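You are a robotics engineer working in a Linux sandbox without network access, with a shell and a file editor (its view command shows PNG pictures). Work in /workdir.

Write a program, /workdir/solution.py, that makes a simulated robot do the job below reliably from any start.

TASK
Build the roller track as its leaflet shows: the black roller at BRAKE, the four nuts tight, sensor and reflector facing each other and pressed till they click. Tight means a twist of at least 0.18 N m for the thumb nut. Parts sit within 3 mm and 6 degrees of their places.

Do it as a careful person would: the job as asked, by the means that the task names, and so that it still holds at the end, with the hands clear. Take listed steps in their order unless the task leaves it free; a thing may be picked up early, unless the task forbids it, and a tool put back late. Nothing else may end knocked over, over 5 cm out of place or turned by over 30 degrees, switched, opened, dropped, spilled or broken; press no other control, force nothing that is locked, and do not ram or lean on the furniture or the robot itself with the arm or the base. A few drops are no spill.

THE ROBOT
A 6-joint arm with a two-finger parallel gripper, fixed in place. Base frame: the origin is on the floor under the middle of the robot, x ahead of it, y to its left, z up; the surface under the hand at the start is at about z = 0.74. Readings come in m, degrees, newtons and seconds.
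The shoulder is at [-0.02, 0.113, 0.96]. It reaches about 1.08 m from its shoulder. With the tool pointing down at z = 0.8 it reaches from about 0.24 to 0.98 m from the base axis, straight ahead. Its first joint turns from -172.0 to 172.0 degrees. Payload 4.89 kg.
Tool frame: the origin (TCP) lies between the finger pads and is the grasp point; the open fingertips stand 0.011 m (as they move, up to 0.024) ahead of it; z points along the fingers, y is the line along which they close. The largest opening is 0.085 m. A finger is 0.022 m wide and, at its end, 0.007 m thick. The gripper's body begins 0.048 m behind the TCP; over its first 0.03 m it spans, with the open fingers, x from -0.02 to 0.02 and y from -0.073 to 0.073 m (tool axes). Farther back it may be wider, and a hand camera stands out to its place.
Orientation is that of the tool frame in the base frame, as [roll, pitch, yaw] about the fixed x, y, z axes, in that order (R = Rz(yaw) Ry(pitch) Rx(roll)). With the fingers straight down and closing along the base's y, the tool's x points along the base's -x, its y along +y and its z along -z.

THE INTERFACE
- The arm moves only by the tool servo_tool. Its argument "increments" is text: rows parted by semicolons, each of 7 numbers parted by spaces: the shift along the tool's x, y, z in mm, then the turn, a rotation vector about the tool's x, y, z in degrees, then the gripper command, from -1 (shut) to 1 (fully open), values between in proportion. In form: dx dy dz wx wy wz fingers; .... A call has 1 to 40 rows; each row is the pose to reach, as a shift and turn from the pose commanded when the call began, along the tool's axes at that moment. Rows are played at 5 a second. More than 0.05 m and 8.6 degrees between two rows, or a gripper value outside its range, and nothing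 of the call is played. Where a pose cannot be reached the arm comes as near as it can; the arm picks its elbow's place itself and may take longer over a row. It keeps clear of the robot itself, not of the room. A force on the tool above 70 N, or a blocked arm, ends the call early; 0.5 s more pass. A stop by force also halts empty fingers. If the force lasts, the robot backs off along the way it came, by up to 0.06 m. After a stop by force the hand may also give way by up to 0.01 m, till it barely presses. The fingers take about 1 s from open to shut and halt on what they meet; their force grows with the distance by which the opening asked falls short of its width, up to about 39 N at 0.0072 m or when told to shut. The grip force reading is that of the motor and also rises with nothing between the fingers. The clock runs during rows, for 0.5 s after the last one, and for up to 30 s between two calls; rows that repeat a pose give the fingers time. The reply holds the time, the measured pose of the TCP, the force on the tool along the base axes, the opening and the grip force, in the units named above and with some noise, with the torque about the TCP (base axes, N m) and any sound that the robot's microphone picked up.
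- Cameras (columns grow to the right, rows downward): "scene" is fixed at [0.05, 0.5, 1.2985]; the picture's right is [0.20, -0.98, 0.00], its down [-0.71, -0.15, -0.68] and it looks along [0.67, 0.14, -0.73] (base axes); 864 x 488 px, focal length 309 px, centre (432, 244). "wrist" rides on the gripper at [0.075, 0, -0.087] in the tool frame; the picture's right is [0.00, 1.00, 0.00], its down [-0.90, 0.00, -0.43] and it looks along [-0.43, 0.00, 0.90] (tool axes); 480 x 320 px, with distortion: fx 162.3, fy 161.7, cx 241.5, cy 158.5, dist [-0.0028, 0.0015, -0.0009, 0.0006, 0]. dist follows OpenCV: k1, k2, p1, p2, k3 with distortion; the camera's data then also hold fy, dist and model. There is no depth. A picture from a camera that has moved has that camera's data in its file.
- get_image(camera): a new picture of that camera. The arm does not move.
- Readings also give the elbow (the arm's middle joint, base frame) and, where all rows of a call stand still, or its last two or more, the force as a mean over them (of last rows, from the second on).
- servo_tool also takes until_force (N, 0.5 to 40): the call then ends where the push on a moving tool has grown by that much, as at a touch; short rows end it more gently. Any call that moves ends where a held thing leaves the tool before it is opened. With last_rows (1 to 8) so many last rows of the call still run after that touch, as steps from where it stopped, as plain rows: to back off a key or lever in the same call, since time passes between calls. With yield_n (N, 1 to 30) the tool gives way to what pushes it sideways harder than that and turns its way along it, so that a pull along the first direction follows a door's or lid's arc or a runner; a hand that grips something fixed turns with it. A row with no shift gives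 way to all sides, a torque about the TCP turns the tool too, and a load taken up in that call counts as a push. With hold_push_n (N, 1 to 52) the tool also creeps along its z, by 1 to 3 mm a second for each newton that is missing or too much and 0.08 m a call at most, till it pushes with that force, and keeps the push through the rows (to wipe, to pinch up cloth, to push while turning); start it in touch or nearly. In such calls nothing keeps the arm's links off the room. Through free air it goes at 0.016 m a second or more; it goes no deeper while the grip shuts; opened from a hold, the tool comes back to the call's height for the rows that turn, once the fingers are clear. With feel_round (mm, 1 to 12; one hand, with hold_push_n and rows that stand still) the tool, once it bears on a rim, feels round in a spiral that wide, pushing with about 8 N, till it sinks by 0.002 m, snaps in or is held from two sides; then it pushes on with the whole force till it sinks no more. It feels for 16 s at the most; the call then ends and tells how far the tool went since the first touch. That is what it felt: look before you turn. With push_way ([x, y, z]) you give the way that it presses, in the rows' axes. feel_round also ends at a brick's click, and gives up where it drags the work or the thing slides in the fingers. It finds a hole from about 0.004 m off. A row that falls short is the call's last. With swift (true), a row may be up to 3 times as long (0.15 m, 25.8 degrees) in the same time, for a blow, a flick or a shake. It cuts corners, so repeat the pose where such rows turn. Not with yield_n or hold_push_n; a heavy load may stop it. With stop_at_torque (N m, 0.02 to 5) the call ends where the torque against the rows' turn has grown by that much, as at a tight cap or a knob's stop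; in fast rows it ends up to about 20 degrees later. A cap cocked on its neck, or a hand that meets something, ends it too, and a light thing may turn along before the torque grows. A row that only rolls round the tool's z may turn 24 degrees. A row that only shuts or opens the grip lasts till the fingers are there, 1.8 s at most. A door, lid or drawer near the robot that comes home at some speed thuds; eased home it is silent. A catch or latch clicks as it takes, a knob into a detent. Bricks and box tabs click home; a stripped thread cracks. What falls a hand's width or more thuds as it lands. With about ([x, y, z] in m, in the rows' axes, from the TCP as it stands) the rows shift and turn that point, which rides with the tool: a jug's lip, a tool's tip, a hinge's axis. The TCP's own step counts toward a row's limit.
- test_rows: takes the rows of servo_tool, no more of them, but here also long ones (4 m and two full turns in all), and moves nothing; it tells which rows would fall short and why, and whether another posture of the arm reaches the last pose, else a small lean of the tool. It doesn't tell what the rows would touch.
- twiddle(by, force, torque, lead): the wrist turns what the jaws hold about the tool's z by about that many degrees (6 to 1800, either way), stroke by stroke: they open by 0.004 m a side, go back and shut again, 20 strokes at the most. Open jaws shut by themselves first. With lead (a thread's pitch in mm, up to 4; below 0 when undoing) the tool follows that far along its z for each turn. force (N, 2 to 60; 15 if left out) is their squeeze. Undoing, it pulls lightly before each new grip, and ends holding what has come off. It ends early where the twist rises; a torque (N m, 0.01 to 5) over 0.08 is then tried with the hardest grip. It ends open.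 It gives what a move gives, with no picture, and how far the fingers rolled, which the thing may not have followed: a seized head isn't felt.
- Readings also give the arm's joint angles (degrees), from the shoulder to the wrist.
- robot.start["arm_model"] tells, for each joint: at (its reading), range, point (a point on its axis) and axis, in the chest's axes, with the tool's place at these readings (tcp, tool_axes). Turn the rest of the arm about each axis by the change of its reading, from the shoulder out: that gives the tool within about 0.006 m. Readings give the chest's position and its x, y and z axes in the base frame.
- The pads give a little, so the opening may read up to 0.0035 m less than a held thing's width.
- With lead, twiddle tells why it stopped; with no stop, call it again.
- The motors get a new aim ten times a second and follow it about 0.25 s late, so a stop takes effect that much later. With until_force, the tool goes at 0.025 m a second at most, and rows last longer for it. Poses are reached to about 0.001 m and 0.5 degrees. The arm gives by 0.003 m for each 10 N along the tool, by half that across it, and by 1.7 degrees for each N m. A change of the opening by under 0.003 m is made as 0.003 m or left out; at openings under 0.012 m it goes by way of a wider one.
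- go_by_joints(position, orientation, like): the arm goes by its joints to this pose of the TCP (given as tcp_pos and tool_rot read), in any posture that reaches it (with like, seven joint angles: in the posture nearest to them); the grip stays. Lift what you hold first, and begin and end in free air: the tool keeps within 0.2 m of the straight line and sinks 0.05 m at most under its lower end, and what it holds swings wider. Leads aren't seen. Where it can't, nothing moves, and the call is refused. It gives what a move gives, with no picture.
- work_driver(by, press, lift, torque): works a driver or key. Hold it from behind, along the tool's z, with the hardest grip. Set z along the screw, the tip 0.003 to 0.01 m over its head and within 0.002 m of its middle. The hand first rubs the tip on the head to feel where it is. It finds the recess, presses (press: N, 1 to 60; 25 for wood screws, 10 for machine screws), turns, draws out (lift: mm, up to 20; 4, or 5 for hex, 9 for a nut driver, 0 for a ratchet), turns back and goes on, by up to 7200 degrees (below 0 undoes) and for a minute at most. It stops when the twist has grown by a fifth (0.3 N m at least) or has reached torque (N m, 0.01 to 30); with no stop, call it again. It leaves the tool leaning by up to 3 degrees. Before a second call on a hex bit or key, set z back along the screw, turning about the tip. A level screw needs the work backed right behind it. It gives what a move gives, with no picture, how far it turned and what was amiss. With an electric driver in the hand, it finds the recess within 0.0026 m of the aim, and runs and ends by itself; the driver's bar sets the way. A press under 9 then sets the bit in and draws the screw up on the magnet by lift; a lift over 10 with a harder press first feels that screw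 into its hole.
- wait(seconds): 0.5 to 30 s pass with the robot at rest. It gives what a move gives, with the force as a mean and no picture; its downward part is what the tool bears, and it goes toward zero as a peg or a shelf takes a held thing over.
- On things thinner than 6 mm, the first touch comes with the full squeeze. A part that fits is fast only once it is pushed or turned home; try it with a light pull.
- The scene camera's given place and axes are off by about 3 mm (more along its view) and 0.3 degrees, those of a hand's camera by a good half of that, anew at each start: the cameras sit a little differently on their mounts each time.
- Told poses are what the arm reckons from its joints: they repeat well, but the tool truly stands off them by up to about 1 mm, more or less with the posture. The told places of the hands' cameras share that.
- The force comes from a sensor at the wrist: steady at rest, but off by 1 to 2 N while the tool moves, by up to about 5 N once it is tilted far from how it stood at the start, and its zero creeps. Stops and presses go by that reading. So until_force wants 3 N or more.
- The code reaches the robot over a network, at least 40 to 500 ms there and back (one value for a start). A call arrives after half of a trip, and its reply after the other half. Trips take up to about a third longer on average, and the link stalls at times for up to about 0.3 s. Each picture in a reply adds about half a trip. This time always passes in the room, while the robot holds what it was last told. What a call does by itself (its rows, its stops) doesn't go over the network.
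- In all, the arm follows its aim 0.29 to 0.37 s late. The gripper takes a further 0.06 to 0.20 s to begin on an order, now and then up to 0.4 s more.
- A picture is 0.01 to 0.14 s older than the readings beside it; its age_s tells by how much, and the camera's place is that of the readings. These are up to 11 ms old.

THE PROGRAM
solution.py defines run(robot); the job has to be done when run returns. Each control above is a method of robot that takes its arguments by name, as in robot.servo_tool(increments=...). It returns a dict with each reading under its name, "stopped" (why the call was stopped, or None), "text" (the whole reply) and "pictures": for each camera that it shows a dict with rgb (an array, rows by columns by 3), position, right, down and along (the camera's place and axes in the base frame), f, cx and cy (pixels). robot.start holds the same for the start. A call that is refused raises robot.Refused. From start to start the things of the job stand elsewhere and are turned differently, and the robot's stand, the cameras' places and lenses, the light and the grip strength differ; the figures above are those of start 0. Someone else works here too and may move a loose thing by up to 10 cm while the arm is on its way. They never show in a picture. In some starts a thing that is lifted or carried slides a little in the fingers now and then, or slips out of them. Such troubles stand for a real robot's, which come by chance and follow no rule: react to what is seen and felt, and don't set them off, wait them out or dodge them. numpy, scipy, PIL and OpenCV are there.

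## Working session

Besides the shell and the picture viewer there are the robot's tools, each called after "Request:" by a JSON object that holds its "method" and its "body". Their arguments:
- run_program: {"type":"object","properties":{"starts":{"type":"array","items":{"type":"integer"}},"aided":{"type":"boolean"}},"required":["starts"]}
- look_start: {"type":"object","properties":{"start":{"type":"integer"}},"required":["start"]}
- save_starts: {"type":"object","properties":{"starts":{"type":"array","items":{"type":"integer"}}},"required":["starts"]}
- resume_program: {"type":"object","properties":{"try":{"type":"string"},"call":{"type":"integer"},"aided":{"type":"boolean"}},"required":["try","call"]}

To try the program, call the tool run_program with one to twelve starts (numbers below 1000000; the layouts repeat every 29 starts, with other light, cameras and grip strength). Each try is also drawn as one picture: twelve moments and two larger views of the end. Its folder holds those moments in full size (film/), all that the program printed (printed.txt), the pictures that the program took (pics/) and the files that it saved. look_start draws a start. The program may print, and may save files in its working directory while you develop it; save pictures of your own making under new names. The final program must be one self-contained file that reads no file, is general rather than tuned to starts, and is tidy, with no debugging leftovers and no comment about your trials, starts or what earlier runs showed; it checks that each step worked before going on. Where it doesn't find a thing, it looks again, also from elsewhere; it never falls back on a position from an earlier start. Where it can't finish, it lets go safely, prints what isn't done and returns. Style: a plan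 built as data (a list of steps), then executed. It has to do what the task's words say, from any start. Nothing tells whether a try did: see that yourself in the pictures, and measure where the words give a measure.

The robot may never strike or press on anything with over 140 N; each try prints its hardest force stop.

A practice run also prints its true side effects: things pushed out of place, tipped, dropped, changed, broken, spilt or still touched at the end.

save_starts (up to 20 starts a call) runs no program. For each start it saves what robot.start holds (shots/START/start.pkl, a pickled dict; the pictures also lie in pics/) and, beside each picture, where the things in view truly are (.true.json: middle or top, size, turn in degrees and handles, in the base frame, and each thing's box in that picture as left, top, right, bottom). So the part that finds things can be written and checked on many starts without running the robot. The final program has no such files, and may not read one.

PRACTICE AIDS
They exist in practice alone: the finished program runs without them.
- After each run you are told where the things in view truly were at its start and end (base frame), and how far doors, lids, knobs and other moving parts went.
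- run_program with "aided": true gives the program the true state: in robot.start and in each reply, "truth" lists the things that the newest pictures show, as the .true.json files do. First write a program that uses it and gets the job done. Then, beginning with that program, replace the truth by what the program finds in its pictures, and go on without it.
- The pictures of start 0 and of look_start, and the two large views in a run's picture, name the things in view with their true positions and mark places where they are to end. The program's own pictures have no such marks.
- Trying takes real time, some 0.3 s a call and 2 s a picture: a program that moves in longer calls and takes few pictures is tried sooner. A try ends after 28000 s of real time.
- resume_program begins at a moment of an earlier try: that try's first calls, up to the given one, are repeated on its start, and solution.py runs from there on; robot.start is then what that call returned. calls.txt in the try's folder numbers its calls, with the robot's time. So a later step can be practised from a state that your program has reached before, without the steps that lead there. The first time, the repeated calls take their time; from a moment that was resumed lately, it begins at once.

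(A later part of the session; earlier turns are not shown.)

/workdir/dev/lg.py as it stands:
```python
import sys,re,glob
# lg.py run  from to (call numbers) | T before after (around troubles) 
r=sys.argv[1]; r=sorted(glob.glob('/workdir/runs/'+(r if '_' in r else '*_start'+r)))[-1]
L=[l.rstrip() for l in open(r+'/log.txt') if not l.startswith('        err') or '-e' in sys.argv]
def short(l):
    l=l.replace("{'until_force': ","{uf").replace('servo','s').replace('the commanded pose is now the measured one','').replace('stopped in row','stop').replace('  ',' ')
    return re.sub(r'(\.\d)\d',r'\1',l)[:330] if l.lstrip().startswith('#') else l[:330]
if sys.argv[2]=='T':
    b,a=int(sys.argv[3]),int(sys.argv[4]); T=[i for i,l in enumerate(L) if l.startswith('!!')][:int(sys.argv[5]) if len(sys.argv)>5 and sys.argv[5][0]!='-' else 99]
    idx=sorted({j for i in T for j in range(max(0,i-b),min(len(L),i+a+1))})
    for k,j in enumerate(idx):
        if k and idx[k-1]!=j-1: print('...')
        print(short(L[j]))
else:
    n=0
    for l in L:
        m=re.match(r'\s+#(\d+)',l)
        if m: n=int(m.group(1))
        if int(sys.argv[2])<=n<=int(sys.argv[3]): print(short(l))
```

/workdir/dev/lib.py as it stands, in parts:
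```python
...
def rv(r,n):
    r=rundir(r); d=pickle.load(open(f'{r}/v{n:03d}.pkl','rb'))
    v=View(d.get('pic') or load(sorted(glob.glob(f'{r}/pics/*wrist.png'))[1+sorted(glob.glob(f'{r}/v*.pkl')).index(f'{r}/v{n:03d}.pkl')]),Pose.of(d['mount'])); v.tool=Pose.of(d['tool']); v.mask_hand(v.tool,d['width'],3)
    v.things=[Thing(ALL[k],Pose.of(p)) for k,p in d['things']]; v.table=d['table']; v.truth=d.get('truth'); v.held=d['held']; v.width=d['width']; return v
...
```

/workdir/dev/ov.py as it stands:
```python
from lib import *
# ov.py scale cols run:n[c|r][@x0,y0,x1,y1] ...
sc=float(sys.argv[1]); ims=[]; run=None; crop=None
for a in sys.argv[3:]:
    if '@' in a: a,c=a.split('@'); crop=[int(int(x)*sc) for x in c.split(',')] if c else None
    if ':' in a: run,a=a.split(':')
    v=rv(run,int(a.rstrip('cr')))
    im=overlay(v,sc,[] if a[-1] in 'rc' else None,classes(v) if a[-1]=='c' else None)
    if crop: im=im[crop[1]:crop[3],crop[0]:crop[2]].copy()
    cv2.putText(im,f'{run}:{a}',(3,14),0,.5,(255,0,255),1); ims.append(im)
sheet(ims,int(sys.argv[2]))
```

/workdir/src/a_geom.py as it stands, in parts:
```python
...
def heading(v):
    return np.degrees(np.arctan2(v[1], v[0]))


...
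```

Request:
{"method": "run_program", "body": {"starts": [12,13,14,15,16,17], "aided": true}}

```text
start 12: the program ran to its end; ended at 240 s after 130 calls; force stops 0; side effects: none; picture: runs/015_start12/film.png
truly, at the start (base frame, m): track frame middle [0.56, 0.605, 0.784], turned -38.0 degrees; black brake roller middle [0.343, 0.829, 0.761], turned -75.0 degrees; blue roller middle [0.311, 0.944, 0.761], turned -75.0 degrees; blue roller middle [0.327, 0.886, 0.761], turned -75.0 degrees; blue roller middle [0.358, 0.771, 0.761], turned -75.0 degrees; blue roller middle [0.734, 0.419, 0.761], turned -18.0 degrees; blue roller middle [0.791, 0.401, 0.761], turned -18.0 degrees; blue roller middle [0.848, 0.383, 0.761], turned -18.0 degrees; guide rail middle [0.437, 0.413, 0.748], turned 139.0 degrees; guide rail middle [0.431, 0.504, 0.748], turned -40.0 degrees; end stop middle [0.63, 0.205, 0.758], turned -54.0 degrees; thumb nut middle [0.219, 0.623, 0.747], turned -15.0 degrees; thumb nut middle [0.714, 0.159, 0.747], turned 156.0 degrees; thumb nut middle [0.247, 0.673, 0.747], turned -163.0 degrees; thumb nut middle [0.791, 0.243, 0.747], turned 4.0 degrees; light sensor middle [0.631, 0.336, 0.751], turned -25.0 degrees
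truly, at the end (base frame, m): track frame middle [0.56, 0.605, 0.784], turned -38.0 degrees; black brake roller middle [0.445, 0.695, 0.787], turned -38.0 degrees; blue roller middle [0.311, 0.944, 0.761], turned -75.0 degrees; blue roller middle [0.327, 0.886, 0.761], turned -75.0 degrees; blue roller middle [0.358, 0.771, 0.761], turned -75.0 degrees; blue roller middle [0.518, 0.639, 0.787], turned -39.0 degrees; blue roller middle [0.482, 0.668, 0.787], turned -38.0 degrees; blue roller middle [0.848, 0.383, 0.761], turned -18.0 degrees; guide rail middle [0.437, 0.413, 0.748], turned 139.0 degrees; guide rail middle [0.431, 0.504, 0.748], turned -40.0 degrees; end stop middle [0.63, 0.205, 0.758], turned -54.0 degrees; thumb nut middle [0.219, 0.623, 0.747], turned -15.0 degrees; thumb nut middle [0.714, 0.159, 0.747], turned 156.0 degrees; thumb nut middle [0.247, 0.673, 0.747], turned -163.0 degrees; thumb nut middle [0.791, 0.243, 0.747], turned 4.0 degrees; light sensor middle [0.631, 0.336, 0.751], turned -25.0 degrees
lay in the black roller at BRAKE: the black roller isn't where it was
lay in the blue roller 3: the blue roller can't be got at
lay in the blue roller 3: the blue roller can't be got at
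lay in the blue roller 3: the blue roller can't be got at
lay in the blue roller 3: the blue roller can't be got at
lay in the blue roller 3: the blue roller can't be got at
lay in the blue roller 3: the blue roller can't be got at
Not done: lay in the blue roller 3, lay in the blue roller 4, lay in t

start 13: the program ran to its end; ended at 1533 s after 460 calls; force stops 0; side effects: none; picture: runs/015_start13/film.png
truly, at the start (base frame, m): track frame middle [0.52, 0.555, 0.784], turned -49.0 degrees; black brake roller middle [0.336, 0.874, 0.761], turned -17.0 degrees; blue roller middle [0.221, 0.908, 0.761], turned -17.0 degrees; blue roller middle [0.279, 0.891, 0.761], turned -17.0 degrees; blue roller middle [0.394, 0.856, 0.761], turned -17.0 degrees; blue roller middle [0.701, 0.347, 0.761], turned -21.0 degrees; blue roller middle [0.757, 0.325, 0.761], turned -21.0 degrees; blue roller middle [0.813, 0.304, 0.761], turned -21.0 degrees; guide rail middle [0.389, 0.353, 0.748], turned -48.0 degrees; guide rail middle [0.429, 0.401, 0.748], turned 136.0 degrees; end stop middle [0.583, 0.189, 0.758], turned 41.0 degrees; thumb nut middle [0.264, 0.672, 0.747], turned 14.0 degrees; thumb nut middle [0.653, 0.115, 0.747], turned -94.0 degrees; thumb nut middle [0.269, 0.57, 0.747], turned -44.0 degrees; thumb nut middle [0.654, 0.199, 0.747], turned -71.0 degrees; light sensor middle [0.594, 0.299, 0.751], turned -143.0 degrees
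truly, at the end (base frame, m): track frame middle [0.52, 0.555, 0.784], turned -48.0 degrees; black brake roller middle [0.422, 0.664, 0.787], turned -48.0 degrees; blue roller middle [0.606, 0.458, 0.787], turned -48.0 degrees; blue roller middle [0.574, 0.491, 0.787], turned -48.0 degrees; blue roller middle [0.544, 0.526, 0.787], turned -48.0 degrees; blue roller middle [0.453, 0.629, 0.787], turned -48.0 degrees; blue roller middle [0.483, 0.595, 0.787], turned -48.0 degrees; blue roller middle [0.513, 0.561, 0.787], turned -48.0 degrees; guide rail middle [0.469, 0.521, 0.808], turned -48.0 degrees; guide rail middle [0.559, 0.601, 0.808], turned 131.0 degrees; end stop middle [0.631, 0.429, 0.802], turned 132.0 degrees; thumb nut middle [0.483, 0.687, 0.823], turned -5.0 degrees; thumb nut middle [0.636, 0.515, 0.823], turned 142.0 degrees; thumb nut middle [0.393, 0.607, 0.823], turned -70.0 degrees; thumb nut middle [0.546, 0.435, 0.823], turned -55.0 degrees; light sensor middle [0.497, 0.454, 0.822], turned -49.0 degrees
lay in the blue roller 6: stopped in row 7: the held thing left the tool; the co
put on the reflector: stopped in row 7: the held thing left the tool; the comman
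The roller track is built.

start 14: the program ran to its end; ended at 1772 s after 541 calls; force stops 0; side effects: none; picture: runs/015_start14/film.png
truly, at the start (base frame, m): track frame middle [0.609, 0.51, 0.784], turned -50.0 degrees; black brake roller middle [0.381, 0.711, 0.761], turned -46.0 degrees; blue roller middle [0.297, 0.796, 0.761], turned -46.0 degrees; blue roller middle [0.339, 0.753, 0.761], turned -46.0 degrees; blue roller middle [0.423, 0.668, 0.761], turned -46.0 degrees; blue roller middle [0.766, 0.327, 0.761], turned -32.0 degrees; blue roller middle [0.817, 0.295, 0.761], turned -32.0 degrees; blue roller middle [0.868, 0.264, 0.761], turned -32.0 degrees; guide rail middle [0.489, 0.276, 0.748], turned 128.0 degrees; guide rail middle [0.486, 0.384, 0.748], turned -39.0 degrees; end stop middle [0.827, 0.133, 0.758], turned 34.0 degrees; thumb nut middle [0.302, 0.497, 0.747], turned -139.0 degrees; thumb nut middle [0.843, 0.023, 0.747], turned -46.0 degrees; thumb nut middle [0.363, 0.41, 0.747], turned 134.0 degrees; thumb nut middle [0.75, 0.068, 0.747], turned -137.0 degrees; light sensor middle [0.648, 0.166, 0.751], turned -73.0 degrees
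truly, at the end (base frame, m): track frame middle [0.608, 0.509, 0.784], turned -50.0 degrees; black brake roller middle [0.514, 0.621, 0.787], turned -50.0 degrees; blue roller middle [0.693, 0.41, 0.787], turned -50.0 degrees; blue roller middle [0.662, 0.446, 0.787], turned -50.0 degrees; blue roller middle [0.603, 0.516, 0.787], turned -50.0 degrees; blue roller middle [0.544, 0.586, 0.787], turned -50.0 degrees; blue roller middle [0.574, 0.551, 0.787], turned -50.0 degrees; blue roller middle [0.633, 0.48, 0.787], turned -50.0 degrees; guide rail middle [0.558, 0.477, 0.808], turned 130.0 degrees; guide rail middle [0.649, 0.554, 0.808], turned -50.0 degrees; end stop middle [0.716, 0.381, 0.802], turned 130.0 degrees; thumb nut middle [0.574, 0.642, 0.823], turned -150.0 degrees; thumb nut middle [0.723, 0.466, 0.823], turned -15.0 degrees; thumb nut middle [0.483, 0.564, 0.823], turned 125.0 degrees; thumb nut middle [0.631, 0.389, 0.823], turned -118.0 degrees; light sensor middle [0.583, 0.408, 0.822], turned -50.0 degrees
lay in the blue roller 1: stopped in row 7: the held thing left the tool; the co
lay in the blue roller 5: stopped in row 7: the held thing left the tool; the co
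lay in the blue roller 6: the blue roller doesn't go home
The roller track is built.

start 15: the program ran to its end; ended at 1504 s after 452 calls; force stops 0; side effects: none; picture: runs/015_start15/film.png
truly, at the start (base frame, m): track frame middle [0.491, 0.62, 0.784], turned -41.0 degrees; black brake roller middle [0.272, 0.892, 0.761], turned -33.0 degrees; blue roller middle [0.171, 0.957, 0.761], turned -33.0 degrees; blue roller middle [0.222, 0.925, 0.761], turned -33.0 degrees; blue roller middle [0.322, 0.859, 0.761], turned -33.0 degrees; blue roller middle [0.703, 0.433, 0.761], turned -59.0 degrees; blue roller middle [0.734, 0.382, 0.761], turned -59.0 degrees; blue roller middle [0.765, 0.331, 0.761], turned -59.0 degrees; guide rail middle [0.231, 0.466, 0.748], turned 135.0 degrees; guide rail middle [0.323, 0.475, 0.748], turned 120.0 degrees; end stop middle [0.516, 0.255, 0.758], turned -87.0 degrees; thumb nut middle [0.175, 0.603, 0.747], turned -57.0 degrees; thumb nut middle [0.594, 0.215, 0.747], turned -79.0 degrees; thumb nut middle [0.241, 0.665, 0.747], turned 71.0 degrees; thumb nut middle [0.714, 0.213, 0.747], turned 76.0 degrees; light sensor middle [0.485, 0.35, 0.751], turned -168.0 degrees
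truly, at the end (base frame, m): track frame middle [0.49, 0.62, 0.784], turned -41.0 degrees; black brake roller middle [0.381, 0.717, 0.787], turned -41.0 degrees; blue roller middle [0.587, 0.534, 0.787], turned -41.0 degrees; blue roller middle [0.518, 0.594, 0.787], turned -41.0 degrees; blue roller middle [0.553, 0.565, 0.787], turned -41.0 degrees; blue roller middle [0.415, 0.686, 0.787], turned -41.0 degrees; blue roller middle [0.45, 0.657, 0.787], turned -41.0 degrees; blue roller middle [0.484, 0.625, 0.787], turned -41.0 degrees; guide rail middle [0.444, 0.58, 0.808], turned 138.0 degrees; guide rail middle [0.523, 0.67, 0.808], turned 138.0 degrees; end stop middle [0.616, 0.508, 0.802], turned -41.0 degrees; thumb nut middle [0.531, 0.504, 0.823], turned -100.0 degrees; thumb nut middle [0.437, 0.746, 0.823], turned -38.0 degrees; thumb nut middle [0.358, 0.656, 0.823], turned -82.0 degrees; thumb nut middle [0.61, 0.594, 0.823], turned 101.0 degrees; light sensor middle [0.48, 0.516, 0.822], turned -40.0 degrees
put on the reflector: the fingers met something at the reflector
The roller track is built.

start 16: the program ran to its end; ended at 1590 s after 488 calls; force stops 0; side effects: none; picture: runs/015_start16/film.png
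truly, at the start (base frame, m): track frame middle [0.561, 0.604, 0.784], turned 137.0 degrees; black brake roller middle [0.293, 0.838, 0.761], turned -47.0 degrees; blue roller middle [0.211, 0.926, 0.761], turned -47.0 degrees; blue roller middle [0.252, 0.882, 0.761], turned -47.0 degrees; blue roller middle [0.333, 0.794, 0.761], turned -47.0 degrees; blue roller middle [0.787, 0.418, 0.761], turned -53.0 degrees; blue roller middle [0.823, 0.37, 0.761], turned -53.0 degrees; blue roller middle [0.858, 0.321, 0.761], turned -53.0 degrees; guide rail middle [0.373, 0.429, 0.748], turned -44.0 degrees; guide rail middle [0.428, 0.491, 0.748], turned -34.0 degrees; end stop middle [0.738, 0.104, 0.758], turned 166.0 degrees; thumb nut middle [0.246, 0.568, 0.747], turned 162.0 degrees; thumb nut middle [0.654, 0.345, 0.747], turned 41.0 degrees; thumb nut middle [0.309, 0.633, 0.747], turned 162.0 degrees; thumb nut middle [0.775, 0.263, 0.747], turned -165.0 degrees; light sensor middle [0.611, 0.314, 0.751], turned -71.0 degrees
truly, at the end (base frame, m): track frame middle [0.56, 0.603, 0.784], turned 137.0 degrees; black brake roller middle [0.668, 0.505, 0.787], turned -43.0 degrees; blue roller middle [0.499, 0.66, 0.787], turned -43.0 degrees; blue roller middle [0.533, 0.629, 0.787], turned -43.0 degrees; blue roller middle [0.601, 0.568, 0.787], turned -43.0 degrees; blue roller middle [0.634, 0.537, 0.787], turned -43.0 degrees; blue roller middle [0.567, 0.599, 0.787], turned -43.0 degrees; blue roller middle [0.465, 0.692, 0.787], turned -43.0 degrees; guide rail middle [0.606, 0.642, 0.808], turned -43.0 degrees; guide rail middle [0.526, 0.553, 0.808], turned -43.0 degrees; end stop middle [0.437, 0.718, 0.802], turned -43.0 degrees; thumb nut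 middle [0.522, 0.72, 0.823], turned 140.0 degrees; thumb nut middle [0.691, 0.564, 0.823], turned 42.0 degrees; thumb nut middle [0.61, 0.476, 0.823], turned 130.0 degrees; thumb nut middle [0.441, 0.631, 0.823], turned -134.0 degrees; light sensor middle [0.572, 0.706, 0.822], turned 137.0 degrees
start thumb nut 2: the thumb nut sits badly in the fingers
start thumb nut 3: the thumb nut sits badly in the fingers
start thumb nut 3: the thumb nut sits badly in the fingers
The roller track is built.

start 17: the program ran to its end; ended at 1570 s after 486 calls; force stops 0; side effects: none; picture: runs/015_start17/film.png
truly, at the start (base frame, m): track frame middle [0.641, 0.538, 0.784], turned -44.0 degrees; black brake roller middle [0.449, 0.822, 0.761], turned -60.0 degrees; blue roller middle [0.389, 0.926, 0.761], turned -60.0 degrees; blue roller middle [0.419, 0.874, 0.761], turned -60.0 degrees; blue roller middle [0.479, 0.77, 0.761], turned -60.0 degrees; blue roller middle [0.848, 0.386, 0.761], turned -30.0 degrees; blue roller middle [0.9, 0.356, 0.761], turned -30.0 degrees; blue roller middle [0.952, 0.326, 0.761], turned -30.0 degrees; guide rail middle [0.44, 0.387, 0.748], turned -47.0 degrees; guide rail middle [0.503, 0.436, 0.748], turned -44.0 degrees; end stop middle [0.911, 0.121, 0.758], turned 170.0 degrees; thumb nut middle [0.297, 0.511, 0.747], turned 136.0 degrees; thumb nut middle [0.795, 0.132, 0.747], turned 99.0 degrees; thumb nut middle [0.353, 0.599, 0.747], turned -116.0 degrees; thumb nut middle [0.721, 0.092, 0.747], turned -69.0 degrees; light sensor middle [0.684, 0.223, 0.751], turned -152.0 degrees
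truly, at the end (base frame, m): track frame middle [0.641, 0.538, 0.784], turned -44.0 degrees; black brake roller middle [0.537, 0.639, 0.787], turned -44.0 degrees; blue roller middle [0.734, 0.446, 0.787], turned -44.0 degrees; blue roller middle [0.702, 0.48, 0.787], turned -44.0 degrees; blue roller middle [0.669, 0.512, 0.787], turned -44.0 degrees; blue roller middle [0.571, 0.608, 0.787], turned -44.0 degrees; blue roller middle [0.602, 0.575, 0.787], turned -44.0 degrees; blue roller middle [0.636, 0.543, 0.787], turned 136.0 degrees; guide rail middle [0.594, 0.5, 0.808], turned -44.0 degrees; guide rail middle [0.678, 0.586, 0.808], turned -44.0 degrees; end stop middle [0.762, 0.42, 0.802], turned -44.0 degrees; thumb nut middle [0.595, 0.666, 0.823], turned 104.0 degrees; thumb nut middle [0.676, 0.42, 0.823], turned 107.0 degrees; thumb nut middle [0.511, 0.58, 0.823], turned -140.0 degrees; thumb nut middle [0.76, 0.506, 0.823], turned -51.0 degrees; light sensor middle [0.627, 0.435, 0.822], turned -44.0 degrees
put on the sensor: the sensor can't be got at
put on the sensor: the sensor can't be got at
The roller track is built.
```

```bash
cd /workdir/dev; python3 lg.py 015_start12 0 92 | grep -v '^ #.* s ' | cut -c1-420 | grep -v '^ held\|^ frame\|picture$' | head -60
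```

```text
== find the frame
 find_frame
  #1 t2 s 5 p [686.5 1.6 1138.4] F [-1.5 0.2 0.2] w 85.1
  #3 t5 s 14 p [611.1 434.9 1139.5] F [ 0.1 -0.3 0.6] w 85.1
== calibrate the camera
  #5 t8 s 8 p [0.1 -39.5 334.9] F [-0.1 0.1 0.3] w 85.1
  #7 t12 s 17 p [-31.2 -18.3 183.6] F [-0.1 -0.1 1.1] w 85.1
  #9 t16 s 13 p [-30.7 -58.6 155.5] F [-0.7 0.4 1.4] w 85.1
  #11 t20 s 17 p [-13.2 3.6 175.1] F [ 0.6 0.7 -0. ] w 85.1
  #13 t24 s 14 p [31.6 -16.8 183.1] F [ 0.1 -0.  0.2] w 85.1
 mount [0.33 0.64 -0.91 -0.12 0.06 -0.02] table 739.86 [559.00 605.05 739.86 0.00 0.00 -38.29]
== find the parts
 survey
  #15 t28 s 17 p [-327.9 -127.2 306.0] F [0.3 0.4 0.1] w 85.1
 observe 0.2s 9 new: blue roller[-261  10  17]0.96(0.88, 1.0, 1.0) blue roller[-361  79  17]0.96(0.89, 1.0, 1.0) blue roller[-409 115  17]0.96(0.89, 1.0, 1.0) black roller[-312  44  17]0.95(0.86, 1.0, 1.0) guide rail[ 21 -224  8]0.68(0.91, 0.57, 1.0) guide rail[ -41 -156  8]0.98(0.93, 1.0, 1.0) thumb nut[-281 -194  7]0.88(0.63, 
  #17 t32 s 13 p [2.0 -126.6 306.0] F [-0.8 -0.3 0.3] w 85.1
 observe 0.3s 16 new: blue roller[254 -34 17]0.76(0.91, 0.89, 0.72) blue roller[312 -12 16]0.78(0.93, 0.7, 1.0) blue roller[365  8 18]0.84(0.88, 0.82, 1.0) thumb nut[ 396 -252  7]0.87(0.6, 1.0, 1.0) thumb nut[ 404 -139  7]0.88(0.63, 1.0, 1.0) end stop[ 302 -268  18]0.99(0.97, 1.0, 1.0) reflector[ 330 -150  11]0.94(0.84, 0.98, 1.
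  #19 t35 s 13 p [331.7 -125.5 306.1] F [-0.3 0.4 0.8] w 85.1
 observe 0.2s 16 new: gone:
== bring the frame within reach
 draw_frame_near
== lay in the black roller at BRAKE
 mount black roller
 route 0.1s black roller [-316.  46.  15.] [(0, 47, 0.0), (0, 0, 0.0)]
 take
  #21 t43 s 28 p [-315.4 42.2 98.4] F [-1.1 -0.2 1.9] w 41.6
 observe 0.1s 16 new: black roller[-310  45  19]0.89(0.94, 0.86, 1.0) gone: black roller[-316  46  15]0.82(0.86, 1.0, 1.0)
!! TROUBLE the black roller isn't where it was
 recover
  #23 t44 s 1 p [-315.4 42.2 98.3] F [-1.1 -0.2 1.7] w 41.6
  #24 t45 s 1 p [-315.4 42.2 98.3] F [-1.1 -0.1 1.6] w 47.7
  #25 t47 s 9 p [-315.6 42.1 168.5] F [-0.6 1.1 -0.3] w 47.7
  #26 t52 s 15 p [-292.4 -20.4 210.9] F [-0.1 -0.6 0.6] w 85.1
 observe 0.2s 16 new: gone:
  #28 t55 s 12 p [-0.2 -65.5 255.6] F [-0.8 0.2 1.2] w 85.1
 mount black roller
 route 0.1s black roller [-310.  45.  19.] [(0, 47, 0.0), (0, 0, 0.0)]
 take
  #30 t60 s 18 p [-308.4 43.6 102.8] F [0.4 0. 1. ] w 42.4
 observe 0.1s 16 new: gone:
  #32 t62 s 4 p [-308.6 41.6 77.9] F [-0.  0.5 0.1] w 42.4
  #33 t65 s {uf6} 10 p [-309.0 41.8 44.8] F [-0.4 0.7 0.7] w 42.4
  #34 t67 s {uf6} 7 p [-308.9 41.7 33.5] F [-0.8 -0.5 1.5] w 42.4
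  #35 t68 s 1 p [-308.9 41.6 33.6] F [-0.5 -0.4 1.3] w 29.3
  #36 t71 s 8 p [-309.4 41.8 82.5] F [-1.2 1. -0.8] w 29.3
 insert black roller
  #38 t75 s 17 p [-145.9 0.8 93.0] F [-0.8 0.4 -0.4] w 29.3
  #40 t76 s 4 p [-146.2 0.3 86.2] F [-0.8 -0.5 -0.1] w 29.3
  #41 t78 s 3 p [-145.5 -0.3 82.7] F [-0.7 -0.2 -0.6] w 29.3
  #42 t79 s 2 p [-145.6 -0.0 80.5] F [-0.5 0.2 -0.8] w 29.3
  #43 t83 s {uf6} 17 p [-145.4 0.4 61.0] F [0.4 0.2 0.8] w 29.3 stop 17: touch
  #44 t84 s 1 p [-145.4 0.4 61.1] F [0.2 0.2 0.2] w 35.2
  #45 t86 s 9 p [-144.8 2.1 131.2] F [-1.2 0.5 0.2] w 35.2
 check black roller
 shows 0.81 0.97 [-0.22 0.37 -1.49 0.63 0.00 0.12]
== lay in the blue roller 1
 mount blue roller
 route 1.7s blue roller [306. -11. 14.] [(0, -53, 0.0), (0, -4, 0.0)]
 take
  #47 t92 s 17 p [307.0 -13.9 97.7] F [-0.7 -0.3 1.2] w 42.4
```

View /workdir/runs/015_start13/film.png

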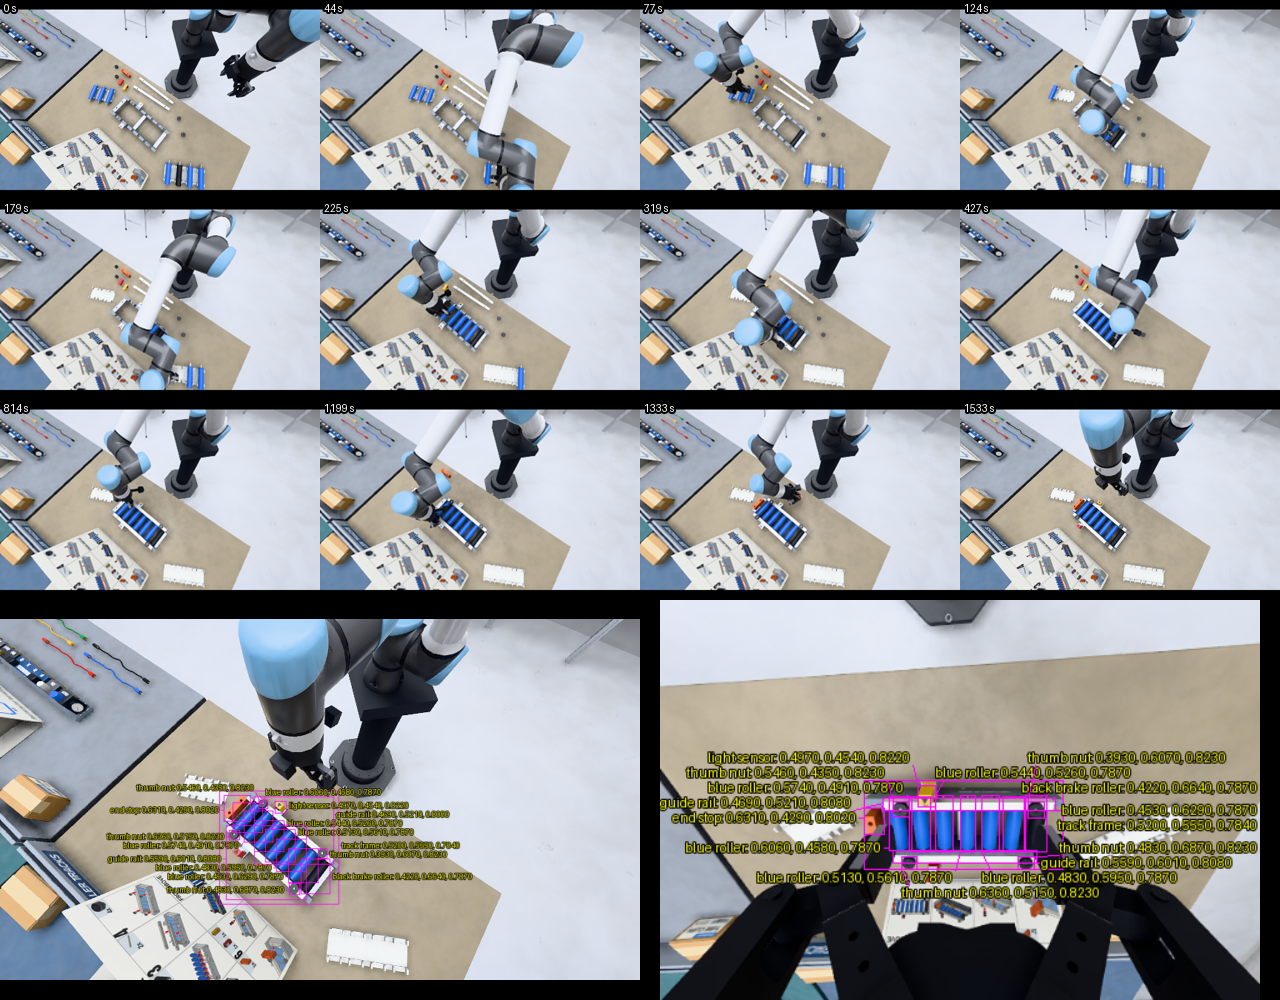

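```bash
cd /workdir/dev; python3 lg.py 015_start12 84 102 | grep -v '^ *#.* s ' | cut -c1-300 | grep -v '^ held\|^ frame' | head -30; cat > th.py <<'E'
from lib import *
v=rv(sys.argv[1],int(sys.argv[2]))
for t in v.things:
    if len(sys.argv)>3 and sys.argv[3] not in t.kind.name: continue
    c=[x for x in v.truth or [] if t.kind.name.split()[-1] in x['name']]
    c=c and min(c,key=lambda x:np.linalg.norm(1000*np.array(x['centre'])-t.pose.p))
    print(t.kind.name,np.round(t.pose.p),round(heading(t.pose.R[:,0])),np.round(t.pose.R[2],2),c and (np.round(t.pose.p-1000*np.array(c['centre'])),c['yaw'],c.get('tilt')))
E
python3 th.py 015_start12 20 roller
```

```text
  #87 picture
 observe 0.1s 13 new: gone:
  #89 picture
 mount blue roller
 route 1.4s blue roller [-262.  11.  2.] None
 free_spot
  #91 picture
 observe 0.1s 13 new: gone:
 route 1.4s blue roller [-262.  11.  2.] None
!! TROUBLE the blue roller can't be got at
 recover
  #96 picture
 observe 0.2s 13 new: gone:
  #98 picture
 mount blue roller
 route 1.6s blue roller [-262.  11.  2.] None
 free_spot
  #100 picture
 observe 0.2s 13 new: gone:
 route 1.6s blue roller [-262.  11.  2.] None
!! TROUBLE the blue roller can't be got at
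 recover
blue roller [358. 775. 755.] 105 [-0.  0.  1.] (array([ 0.,  4., -6.]), -75.0, 90)
blue roller [324. 892. 756.] 105 [-0. -0.  1.] (array([-3.,  6., -5.]), -75.0, 90)
blue roller [306. 952. 755.] 108 [-0. -0.  1.] (array([-5.,  8., -6.]), -75.0, 90)
black roller [339. 834. 755.] 105 [-0. -0.  1.] (array([-4.,  5., -6.]), -75.0, 90)
blue roller [733. 419. 755.] 163 [-0. -0.  1.] (array([-1.,  0., -6.]), -18.0, 90)
blue roller [792. 404. 754.] 162 [0. 0. 1.] (array([ 1.,  3., -7.]), -18.0, 90)
blue roller [848. 382. 756.] 162 [ 0. -0.  1.] (array([ 0., -1., -5.]), -18.0, 90)
```

```bash
cd /workdir/dev; python3 lg.py 015_start17 T 16 3 | grep -v '^ *#.* s ' | cut -c1-260; python3 lg.py 015_start15 T 9 3 | cut -c1-200
```

```text
 mount sensor
 study
  #398 picture
 observe 0.0s 1 new: gone:
 attitudes [(17, [1, 0, 0]), (-12, [1, 0, 0])]
  #400 picture
 observe 0.1s 1 new: gone:
 attitudes [(-69, [1, 0, 0]), (-117, [-1, 0, 0])]
 route 0.0s sensor [ 249. -196.  10.] None
 free_spot
  #402 picture
 observe 0.1s 1 new: sensor[ 246 -196  9]0.57(0.46, 0.63, 1.0) gone: sensor[ 249 -196  10]0.79(0.91, 0.78, 1.0)
 route 0.1s sensor [ 249. -196.  10.] None
!! TROUBLE the sensor can't be got at
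 recover
...
 observe 0.1s 1 new: sensor[ 249 -197  11]0.92(0.98, 0.89, 1.0) gone:
 study
  #413 picture
 observe 0.0s 1 new: gone:
 attitudes [(12, [1, 0, 0]), (-16, [1, 0, 0])]
  #415 picture
 observe 0.1s 1 new: gone:
 attitudes [(-58, [1, 0, 0]), (-108, [-1, 0, 0])]
 route 0.0s sensor [ 249. -197.  11.] None
 free_spot
  #417 picture
 observe 0.1s 1 new: sensor[ 232 -199  11]0.56(0.49, 0.6, 1.0) gone: sensor[ 249 -197  11]0.79(0.98, 0.89, 1.0)
 route 0.1s sensor [ 249. -197.  11.] None
!! TROUBLE the sensor can't be got at
 recover
  #326 picture
 observe 0.1s 2 new: gone:
 route 2.2s reflector [ 260. -160.  12.] [(45, -37, 0.0), (45, -19, 0.0), (0, 163, 0.0), (0, -7, 0.0)]
 take
  #327 t1245 s 15 p [219.3 -90.1 77.8] F [ 0.8 -0.3 -1.1] w 35.7
  #328 picture
 observe 0.1s 2 new: gone:
  #329 t1247 s 4 p [231.5 -103.9 61.2] F [ 0.7 -0.5 -1.2] w 35.7
  #330 t1248 s {uf6} 10 p [232.8 -106.1 59.2] F [ 1.3 -0.4 0.2] w 35.7 stop 3: touch
!! TROUBLE the fingers met something at the reflector
 recover
  #331 t1249 s 1 p [232.7 -106.0 59.4] F [ 1.1 -0.4 -0.1] w 35.7
  #332 t1250 s 1 p [232.7 -106.0 59.4] F [ 0.6 -0.1 -0.9] w 41.6
```

```bash
cd /workdir/dev; python3 lg.py 015_start16 T 7 0 | cut -c1-200; python3 lg.py 015_start14 T 26 0 | tail -27 | cut -c1-200
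```

```text
  #213 t578 s 4 p [208.1 237.9 72.3] F [0.8 0.5 0.4] w 36.0
  #214 t581 s {uf6} 10 p [207.6 238.3 38.8] F [1.1 0.3 0.5] w 36.0
  #215 t583 s {uf6} 7 p [207.5 238.6 27.2] F [0.7 0.7 0.2] w 36.0
  #216 t585 s 1 p [207.5 238.6 27.4] F [0.9 0.6 0.3] w 25.6
  #217 t587 s 8 p [207.3 237.7 77.0] F [ 0.7 0.8 -0.6] w 25.6
  #218 picture
 held 0.32 0.9 [-0.15 0.26 0.42 0.00 0.00 -0.00]
!! TROUBLE the thumb nut sits badly in the fingers
...
  #260 t817 s 4 p [208.0 239.0 72.3] F [0.8 0.6 0.4] w 36.0
  #261 t819 s {uf6} 10 p [207.9 238.8 39.0] F [0.6 0.5 0.4] w 36.0
  #262 t822 s {uf6} 7 p [208.2 239.1 27.3] F [0.6 0.3 0.1] w 36.0
  #263 t823 s 1 p [208.2 239.1 27.4] F [0.7 0.5 0.8] w 25.6
  #264 t825 s 8 p [208.0 239.2 77.1] F [ 0.6 0.4 -0.9] w 25.6
  #265 picture
 held 0.34 0.91 [-0.08 0.27 0.42 0.00 0.00 -0.00]
!! TROUBLE the thumb nut sits badly in the fingers
...
  #278 t852 s 4 p [209.7 237.3 71.7] F [0.8 0.2 0.2] w 35.6
  #279 t854 s {uf6} 10 p [209.7 237.5 39.2] F [0.7 0.7 0.4] w 35.6
  #280 t857 s {uf6} 8 p [209.0 237.7 27.7] F [0.7 0.3 0.3] w 35.6
  #281 t858 s 1 p [209.1 237.7 27.9] F [0.8 0.2 0.8] w 25.6
  #282 t860 s 8 p [209.3 237.8 76.5] F [ 0.7 0.5 -0.5] w 25.6
  #283 picture
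 held 0.39 0.9 [0.19 0.28 0.43 0.00 0.00 -0.00]
!! TROUBLE the thumb nut sits badly in the fingers
  #184 t387 s {'hold_push_n': 12, 'feel_round': 3, 'push_way': [0.0233595624294383, 0.1243346570887572, 0.984197769825809]} 5 p [129.3 -0.9 58.5] F [-0. -0.5 2.1] w 29.2 the tool went since the first 
  #185 t388 s {uf6} 5 p [129.4 -0.6 58.5] F [-0.2 -0.9 2.7] w 29.2 stop 4: touch
  #186 t391 s 11 p [129.1 -1.0 88.8] F [ 0.3 -0.1 -0.9] w 29.2
  #187 t393 s 2 p [128.2 0.6 87.9] F [ 0.5 -0.7 -0.2] w 29.2
  #188 picture
 held 0.84 0.9 [-0.41 0.56 0.38 0.01 -4.08 0.05]
 frame 0.83 [607.93 509.49 -49.72]
  #189 t394 s 2 p [129.0 1.6 88.9] F [ 0.7 -0.2 0. ] w 29.2
  #190 picture
 held 0.77 0.9 [0.14 -0.34 -0.30 0.00 2.76 0.07]
 frame 0.85 [608.04 509.52 -49.70]
  #191 t396 s 2 p [128.1 0.3 88.3] F [0.3 0.3 0.1] w 29.2
  #192 picture
 held 0.86 0.9 [-0.26 0.49 -0.22 -0.02 -4.59 -0.26]
 frame 0.86 [608.11 509.80 -49.73]
  #193 t398 s 2 p [129.6 0.7 88.2] F [ 0.3 0.4 -0.1] w 29.2
  #194 picture
 held 0.86 0.89 [0.24 -0.40 -0.51 0.01 4.07 0.03]
 frame 0.83 [608.07 509.66 -49.70]
  #195 t401 s 4 p [128.2 1.2 80.6] F [0.7 0.1 0.9] w 29.2
  #196 t402 s 3 p [128.4 1.2 77.4] F [ 0.9 -0.1 0.4] w 29.2
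  #197 t404 s 2 p [129.3 0.1 74.3] F [0.2 0.1 0.2] w 29.2
  #198 t407 s {uf6} 16 p [128.9 0.8 58.5] F [0.9 0.1 1.8] w 29.2 stop 14: touch
  #199 t413 s {'hold_push_n': 12, 'feel_round': 3, 'push_way': [0.0745240643728352, 0.156949022952696, 0.90596944776545]} 5 p [129.0 -1.7 58.2] F [0.1 0.7 1.6] w 29.2 the tool went since the first tou
  #200 t414 s {uf6} 5 p [129.0 -1.7 58.2] F [ 0.2 -0.3 1.5] w 29.2 stop 4: touch
  #201 t418 s 11 p [129.4 -2.0 87.3] F [ 0.8 -0.3 -0.2] w 29.2
!! TROUBLE the blue roller doesn't go home
```

```bash
cd /workdir/dev; python3 lg.py 015_start14 160 184 | cut -c1-180 | grep -v 'picture\| frame'; python3 lg.py 015_start14 202 232 | cut -c1-180 | grep -v 'picture\| frame' | grep -v '^ *#.* s [0-9]'; rm -f c.png; python3 ov.py 3 3 015_start14:188@140,90,340,290 190 192 015_start16:218@190,150,290,250 218r 015_start17:402@140,40,340,240
```

```text
 held 0.76 0.92 [-0.28 0.63 -0.02 0.01 -2.96 -0.20]
  #161 t351 s 2 p [128.3 0.2 93.0] F [ 0.3 0. -0.3] w 29.2
 held 0.84 0.91 [0.54 -0.20 -1.81 0.01 4.58 -0.08]
  #163 t353 s 2 p [127.7 -0.1 91.6] F [0.4 0.2 0. ] w 29.2
 held 0.83 0.91 [-0.14 0.56 -0.46 -0.01 -6.09 -0.30]
  #165 t354 s 2 p [128.8 2.2 90.9] F [ 0.6 -0.4 0.1] w 29.2
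 held 0.85 0.9 [0.49 -0.27 -1.30 0.01 4.17 -0.15]
  #167 t357 s 4 p [128.9 1.3 82.8] F [ 0.5 -0.  0. ] w 29.2
  #168 t358 s 3 p [128.1 1.0 79.2] F [0.6 0.2 0.3] w 29.2
  #169 t360 s 2 p [129.8 0.5 76.3] F [0.5 0.1 0.5] w 29.2
  #170 t363 s {uf6} 16 p [128.9 1.4 61.1] F [ 1.3 -1.1 1.2] w 29.2 stop 14: touch
  #171 t366 s 11 p [128.0 1.2 89.4] F [ 0.3 0.2 -0.3] w 29.2
  #172 t368 s 2 p [129.2 0.6 89.8] F [ 0.5 0.3 -0.4] w 29.2
 held 0.92 0.9 [0.17 -0.36 -0.24 0.00 2.96 0.08]
  #174 t370 s 2 p [128.3 1.3 89.3] F [ 0.7 -0.3 0. ] w 29.2
 held 0.85 0.91 [-0.30 0.46 -0.34 -0.01 -4.41 -0.26]
  #176 t372 s 2 p [128.7 0.9 88.8] F [0.7 0.1 0.2] w 29.2
 held 0.87 0.9 [0.45 -0.53 -0.65 0.01 4.70 0.06]
  #178 t373 s 2 p [128.8 0.3 88.6] F [ 0.5 0.3 -0.2] w 29.2
 held 0.82 0.9 [0.24 -0.16 0.00 0.00 1.78 0.16]
  #180 t376 s 4 p [128.0 1.0 81.1] F [0.8 0.3 0.2] w 29.2
  #181 t377 s 3 p [128.5 0.9 78.3] F [ 0.9 -0.1 0.5] w 29.2
  #182 t378 s 2 p [127.8 0.6 75.6] F [ 0.5 -0.  0.4] w 29.2
  #183 t381 s {uf6} 17 p [128.4 1.3 71.0] F [ 0.6 -0.7 2.6] w 29.2 stop 7: touch
  #184 t387 s {'hold_push_n': 12, 'feel_round': 3, 'push_way': [0.0233595624294383, 0.1243346570887572, 0.984197769825809]} 5 p [129.3 -0.9 58.5] F [-0. -0.5 2.1] w 29.2 the tool w
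  #205 t432 s {uf4} 25 p [-419.5 -51.6 32.9] F [ 0.2 -0.2 0.3] w 29.2
 observe 0.1s 10 new: blue roller[-424 -50  15]0.92(0.89, 0.94, 1.0) gone:
 mount blue roller
 check blue roller
 shows 0.29 0.0 [-0.66 -1.03 2.62 1.08 0.00 -0.14]
 shows 0.4 0.0 [1.05 -1.40 0.03 0.11 0.00 -0.02]
 route 2.5s blue roller [-424. -50.  15.] [(0, 20, 0.0), (8, -15, 0.0)]
 take
 observe 0.0s 10 new: gone:
  #219 t465 s {uf6} 10 p [-420.3 -52.4 43.7] F [0.2 0.7 1. ] w 42.3
  #220 t468 s {uf6} 7 p [-420.1 -52.3 31.9] F [0.7 0.1 0.8] w 42.3
 held 0.88 0.91 [0.11 -0.56 -0.29 -0.00 -1.85 -0.27]
 insert blue roller
 held 0.82 0.91 [0.30 0.26 -2.14 0.01 2.51 -0.17]
 held 0.79 0.91 [0.60 -0.20 -1.42 0.00 2.30 -0.10]
  #231 t489 s {uf6} 17 p [128.2 0.7 61.4] F [0.8 0.6 1.9] w 29.2 stop 14: touch
```

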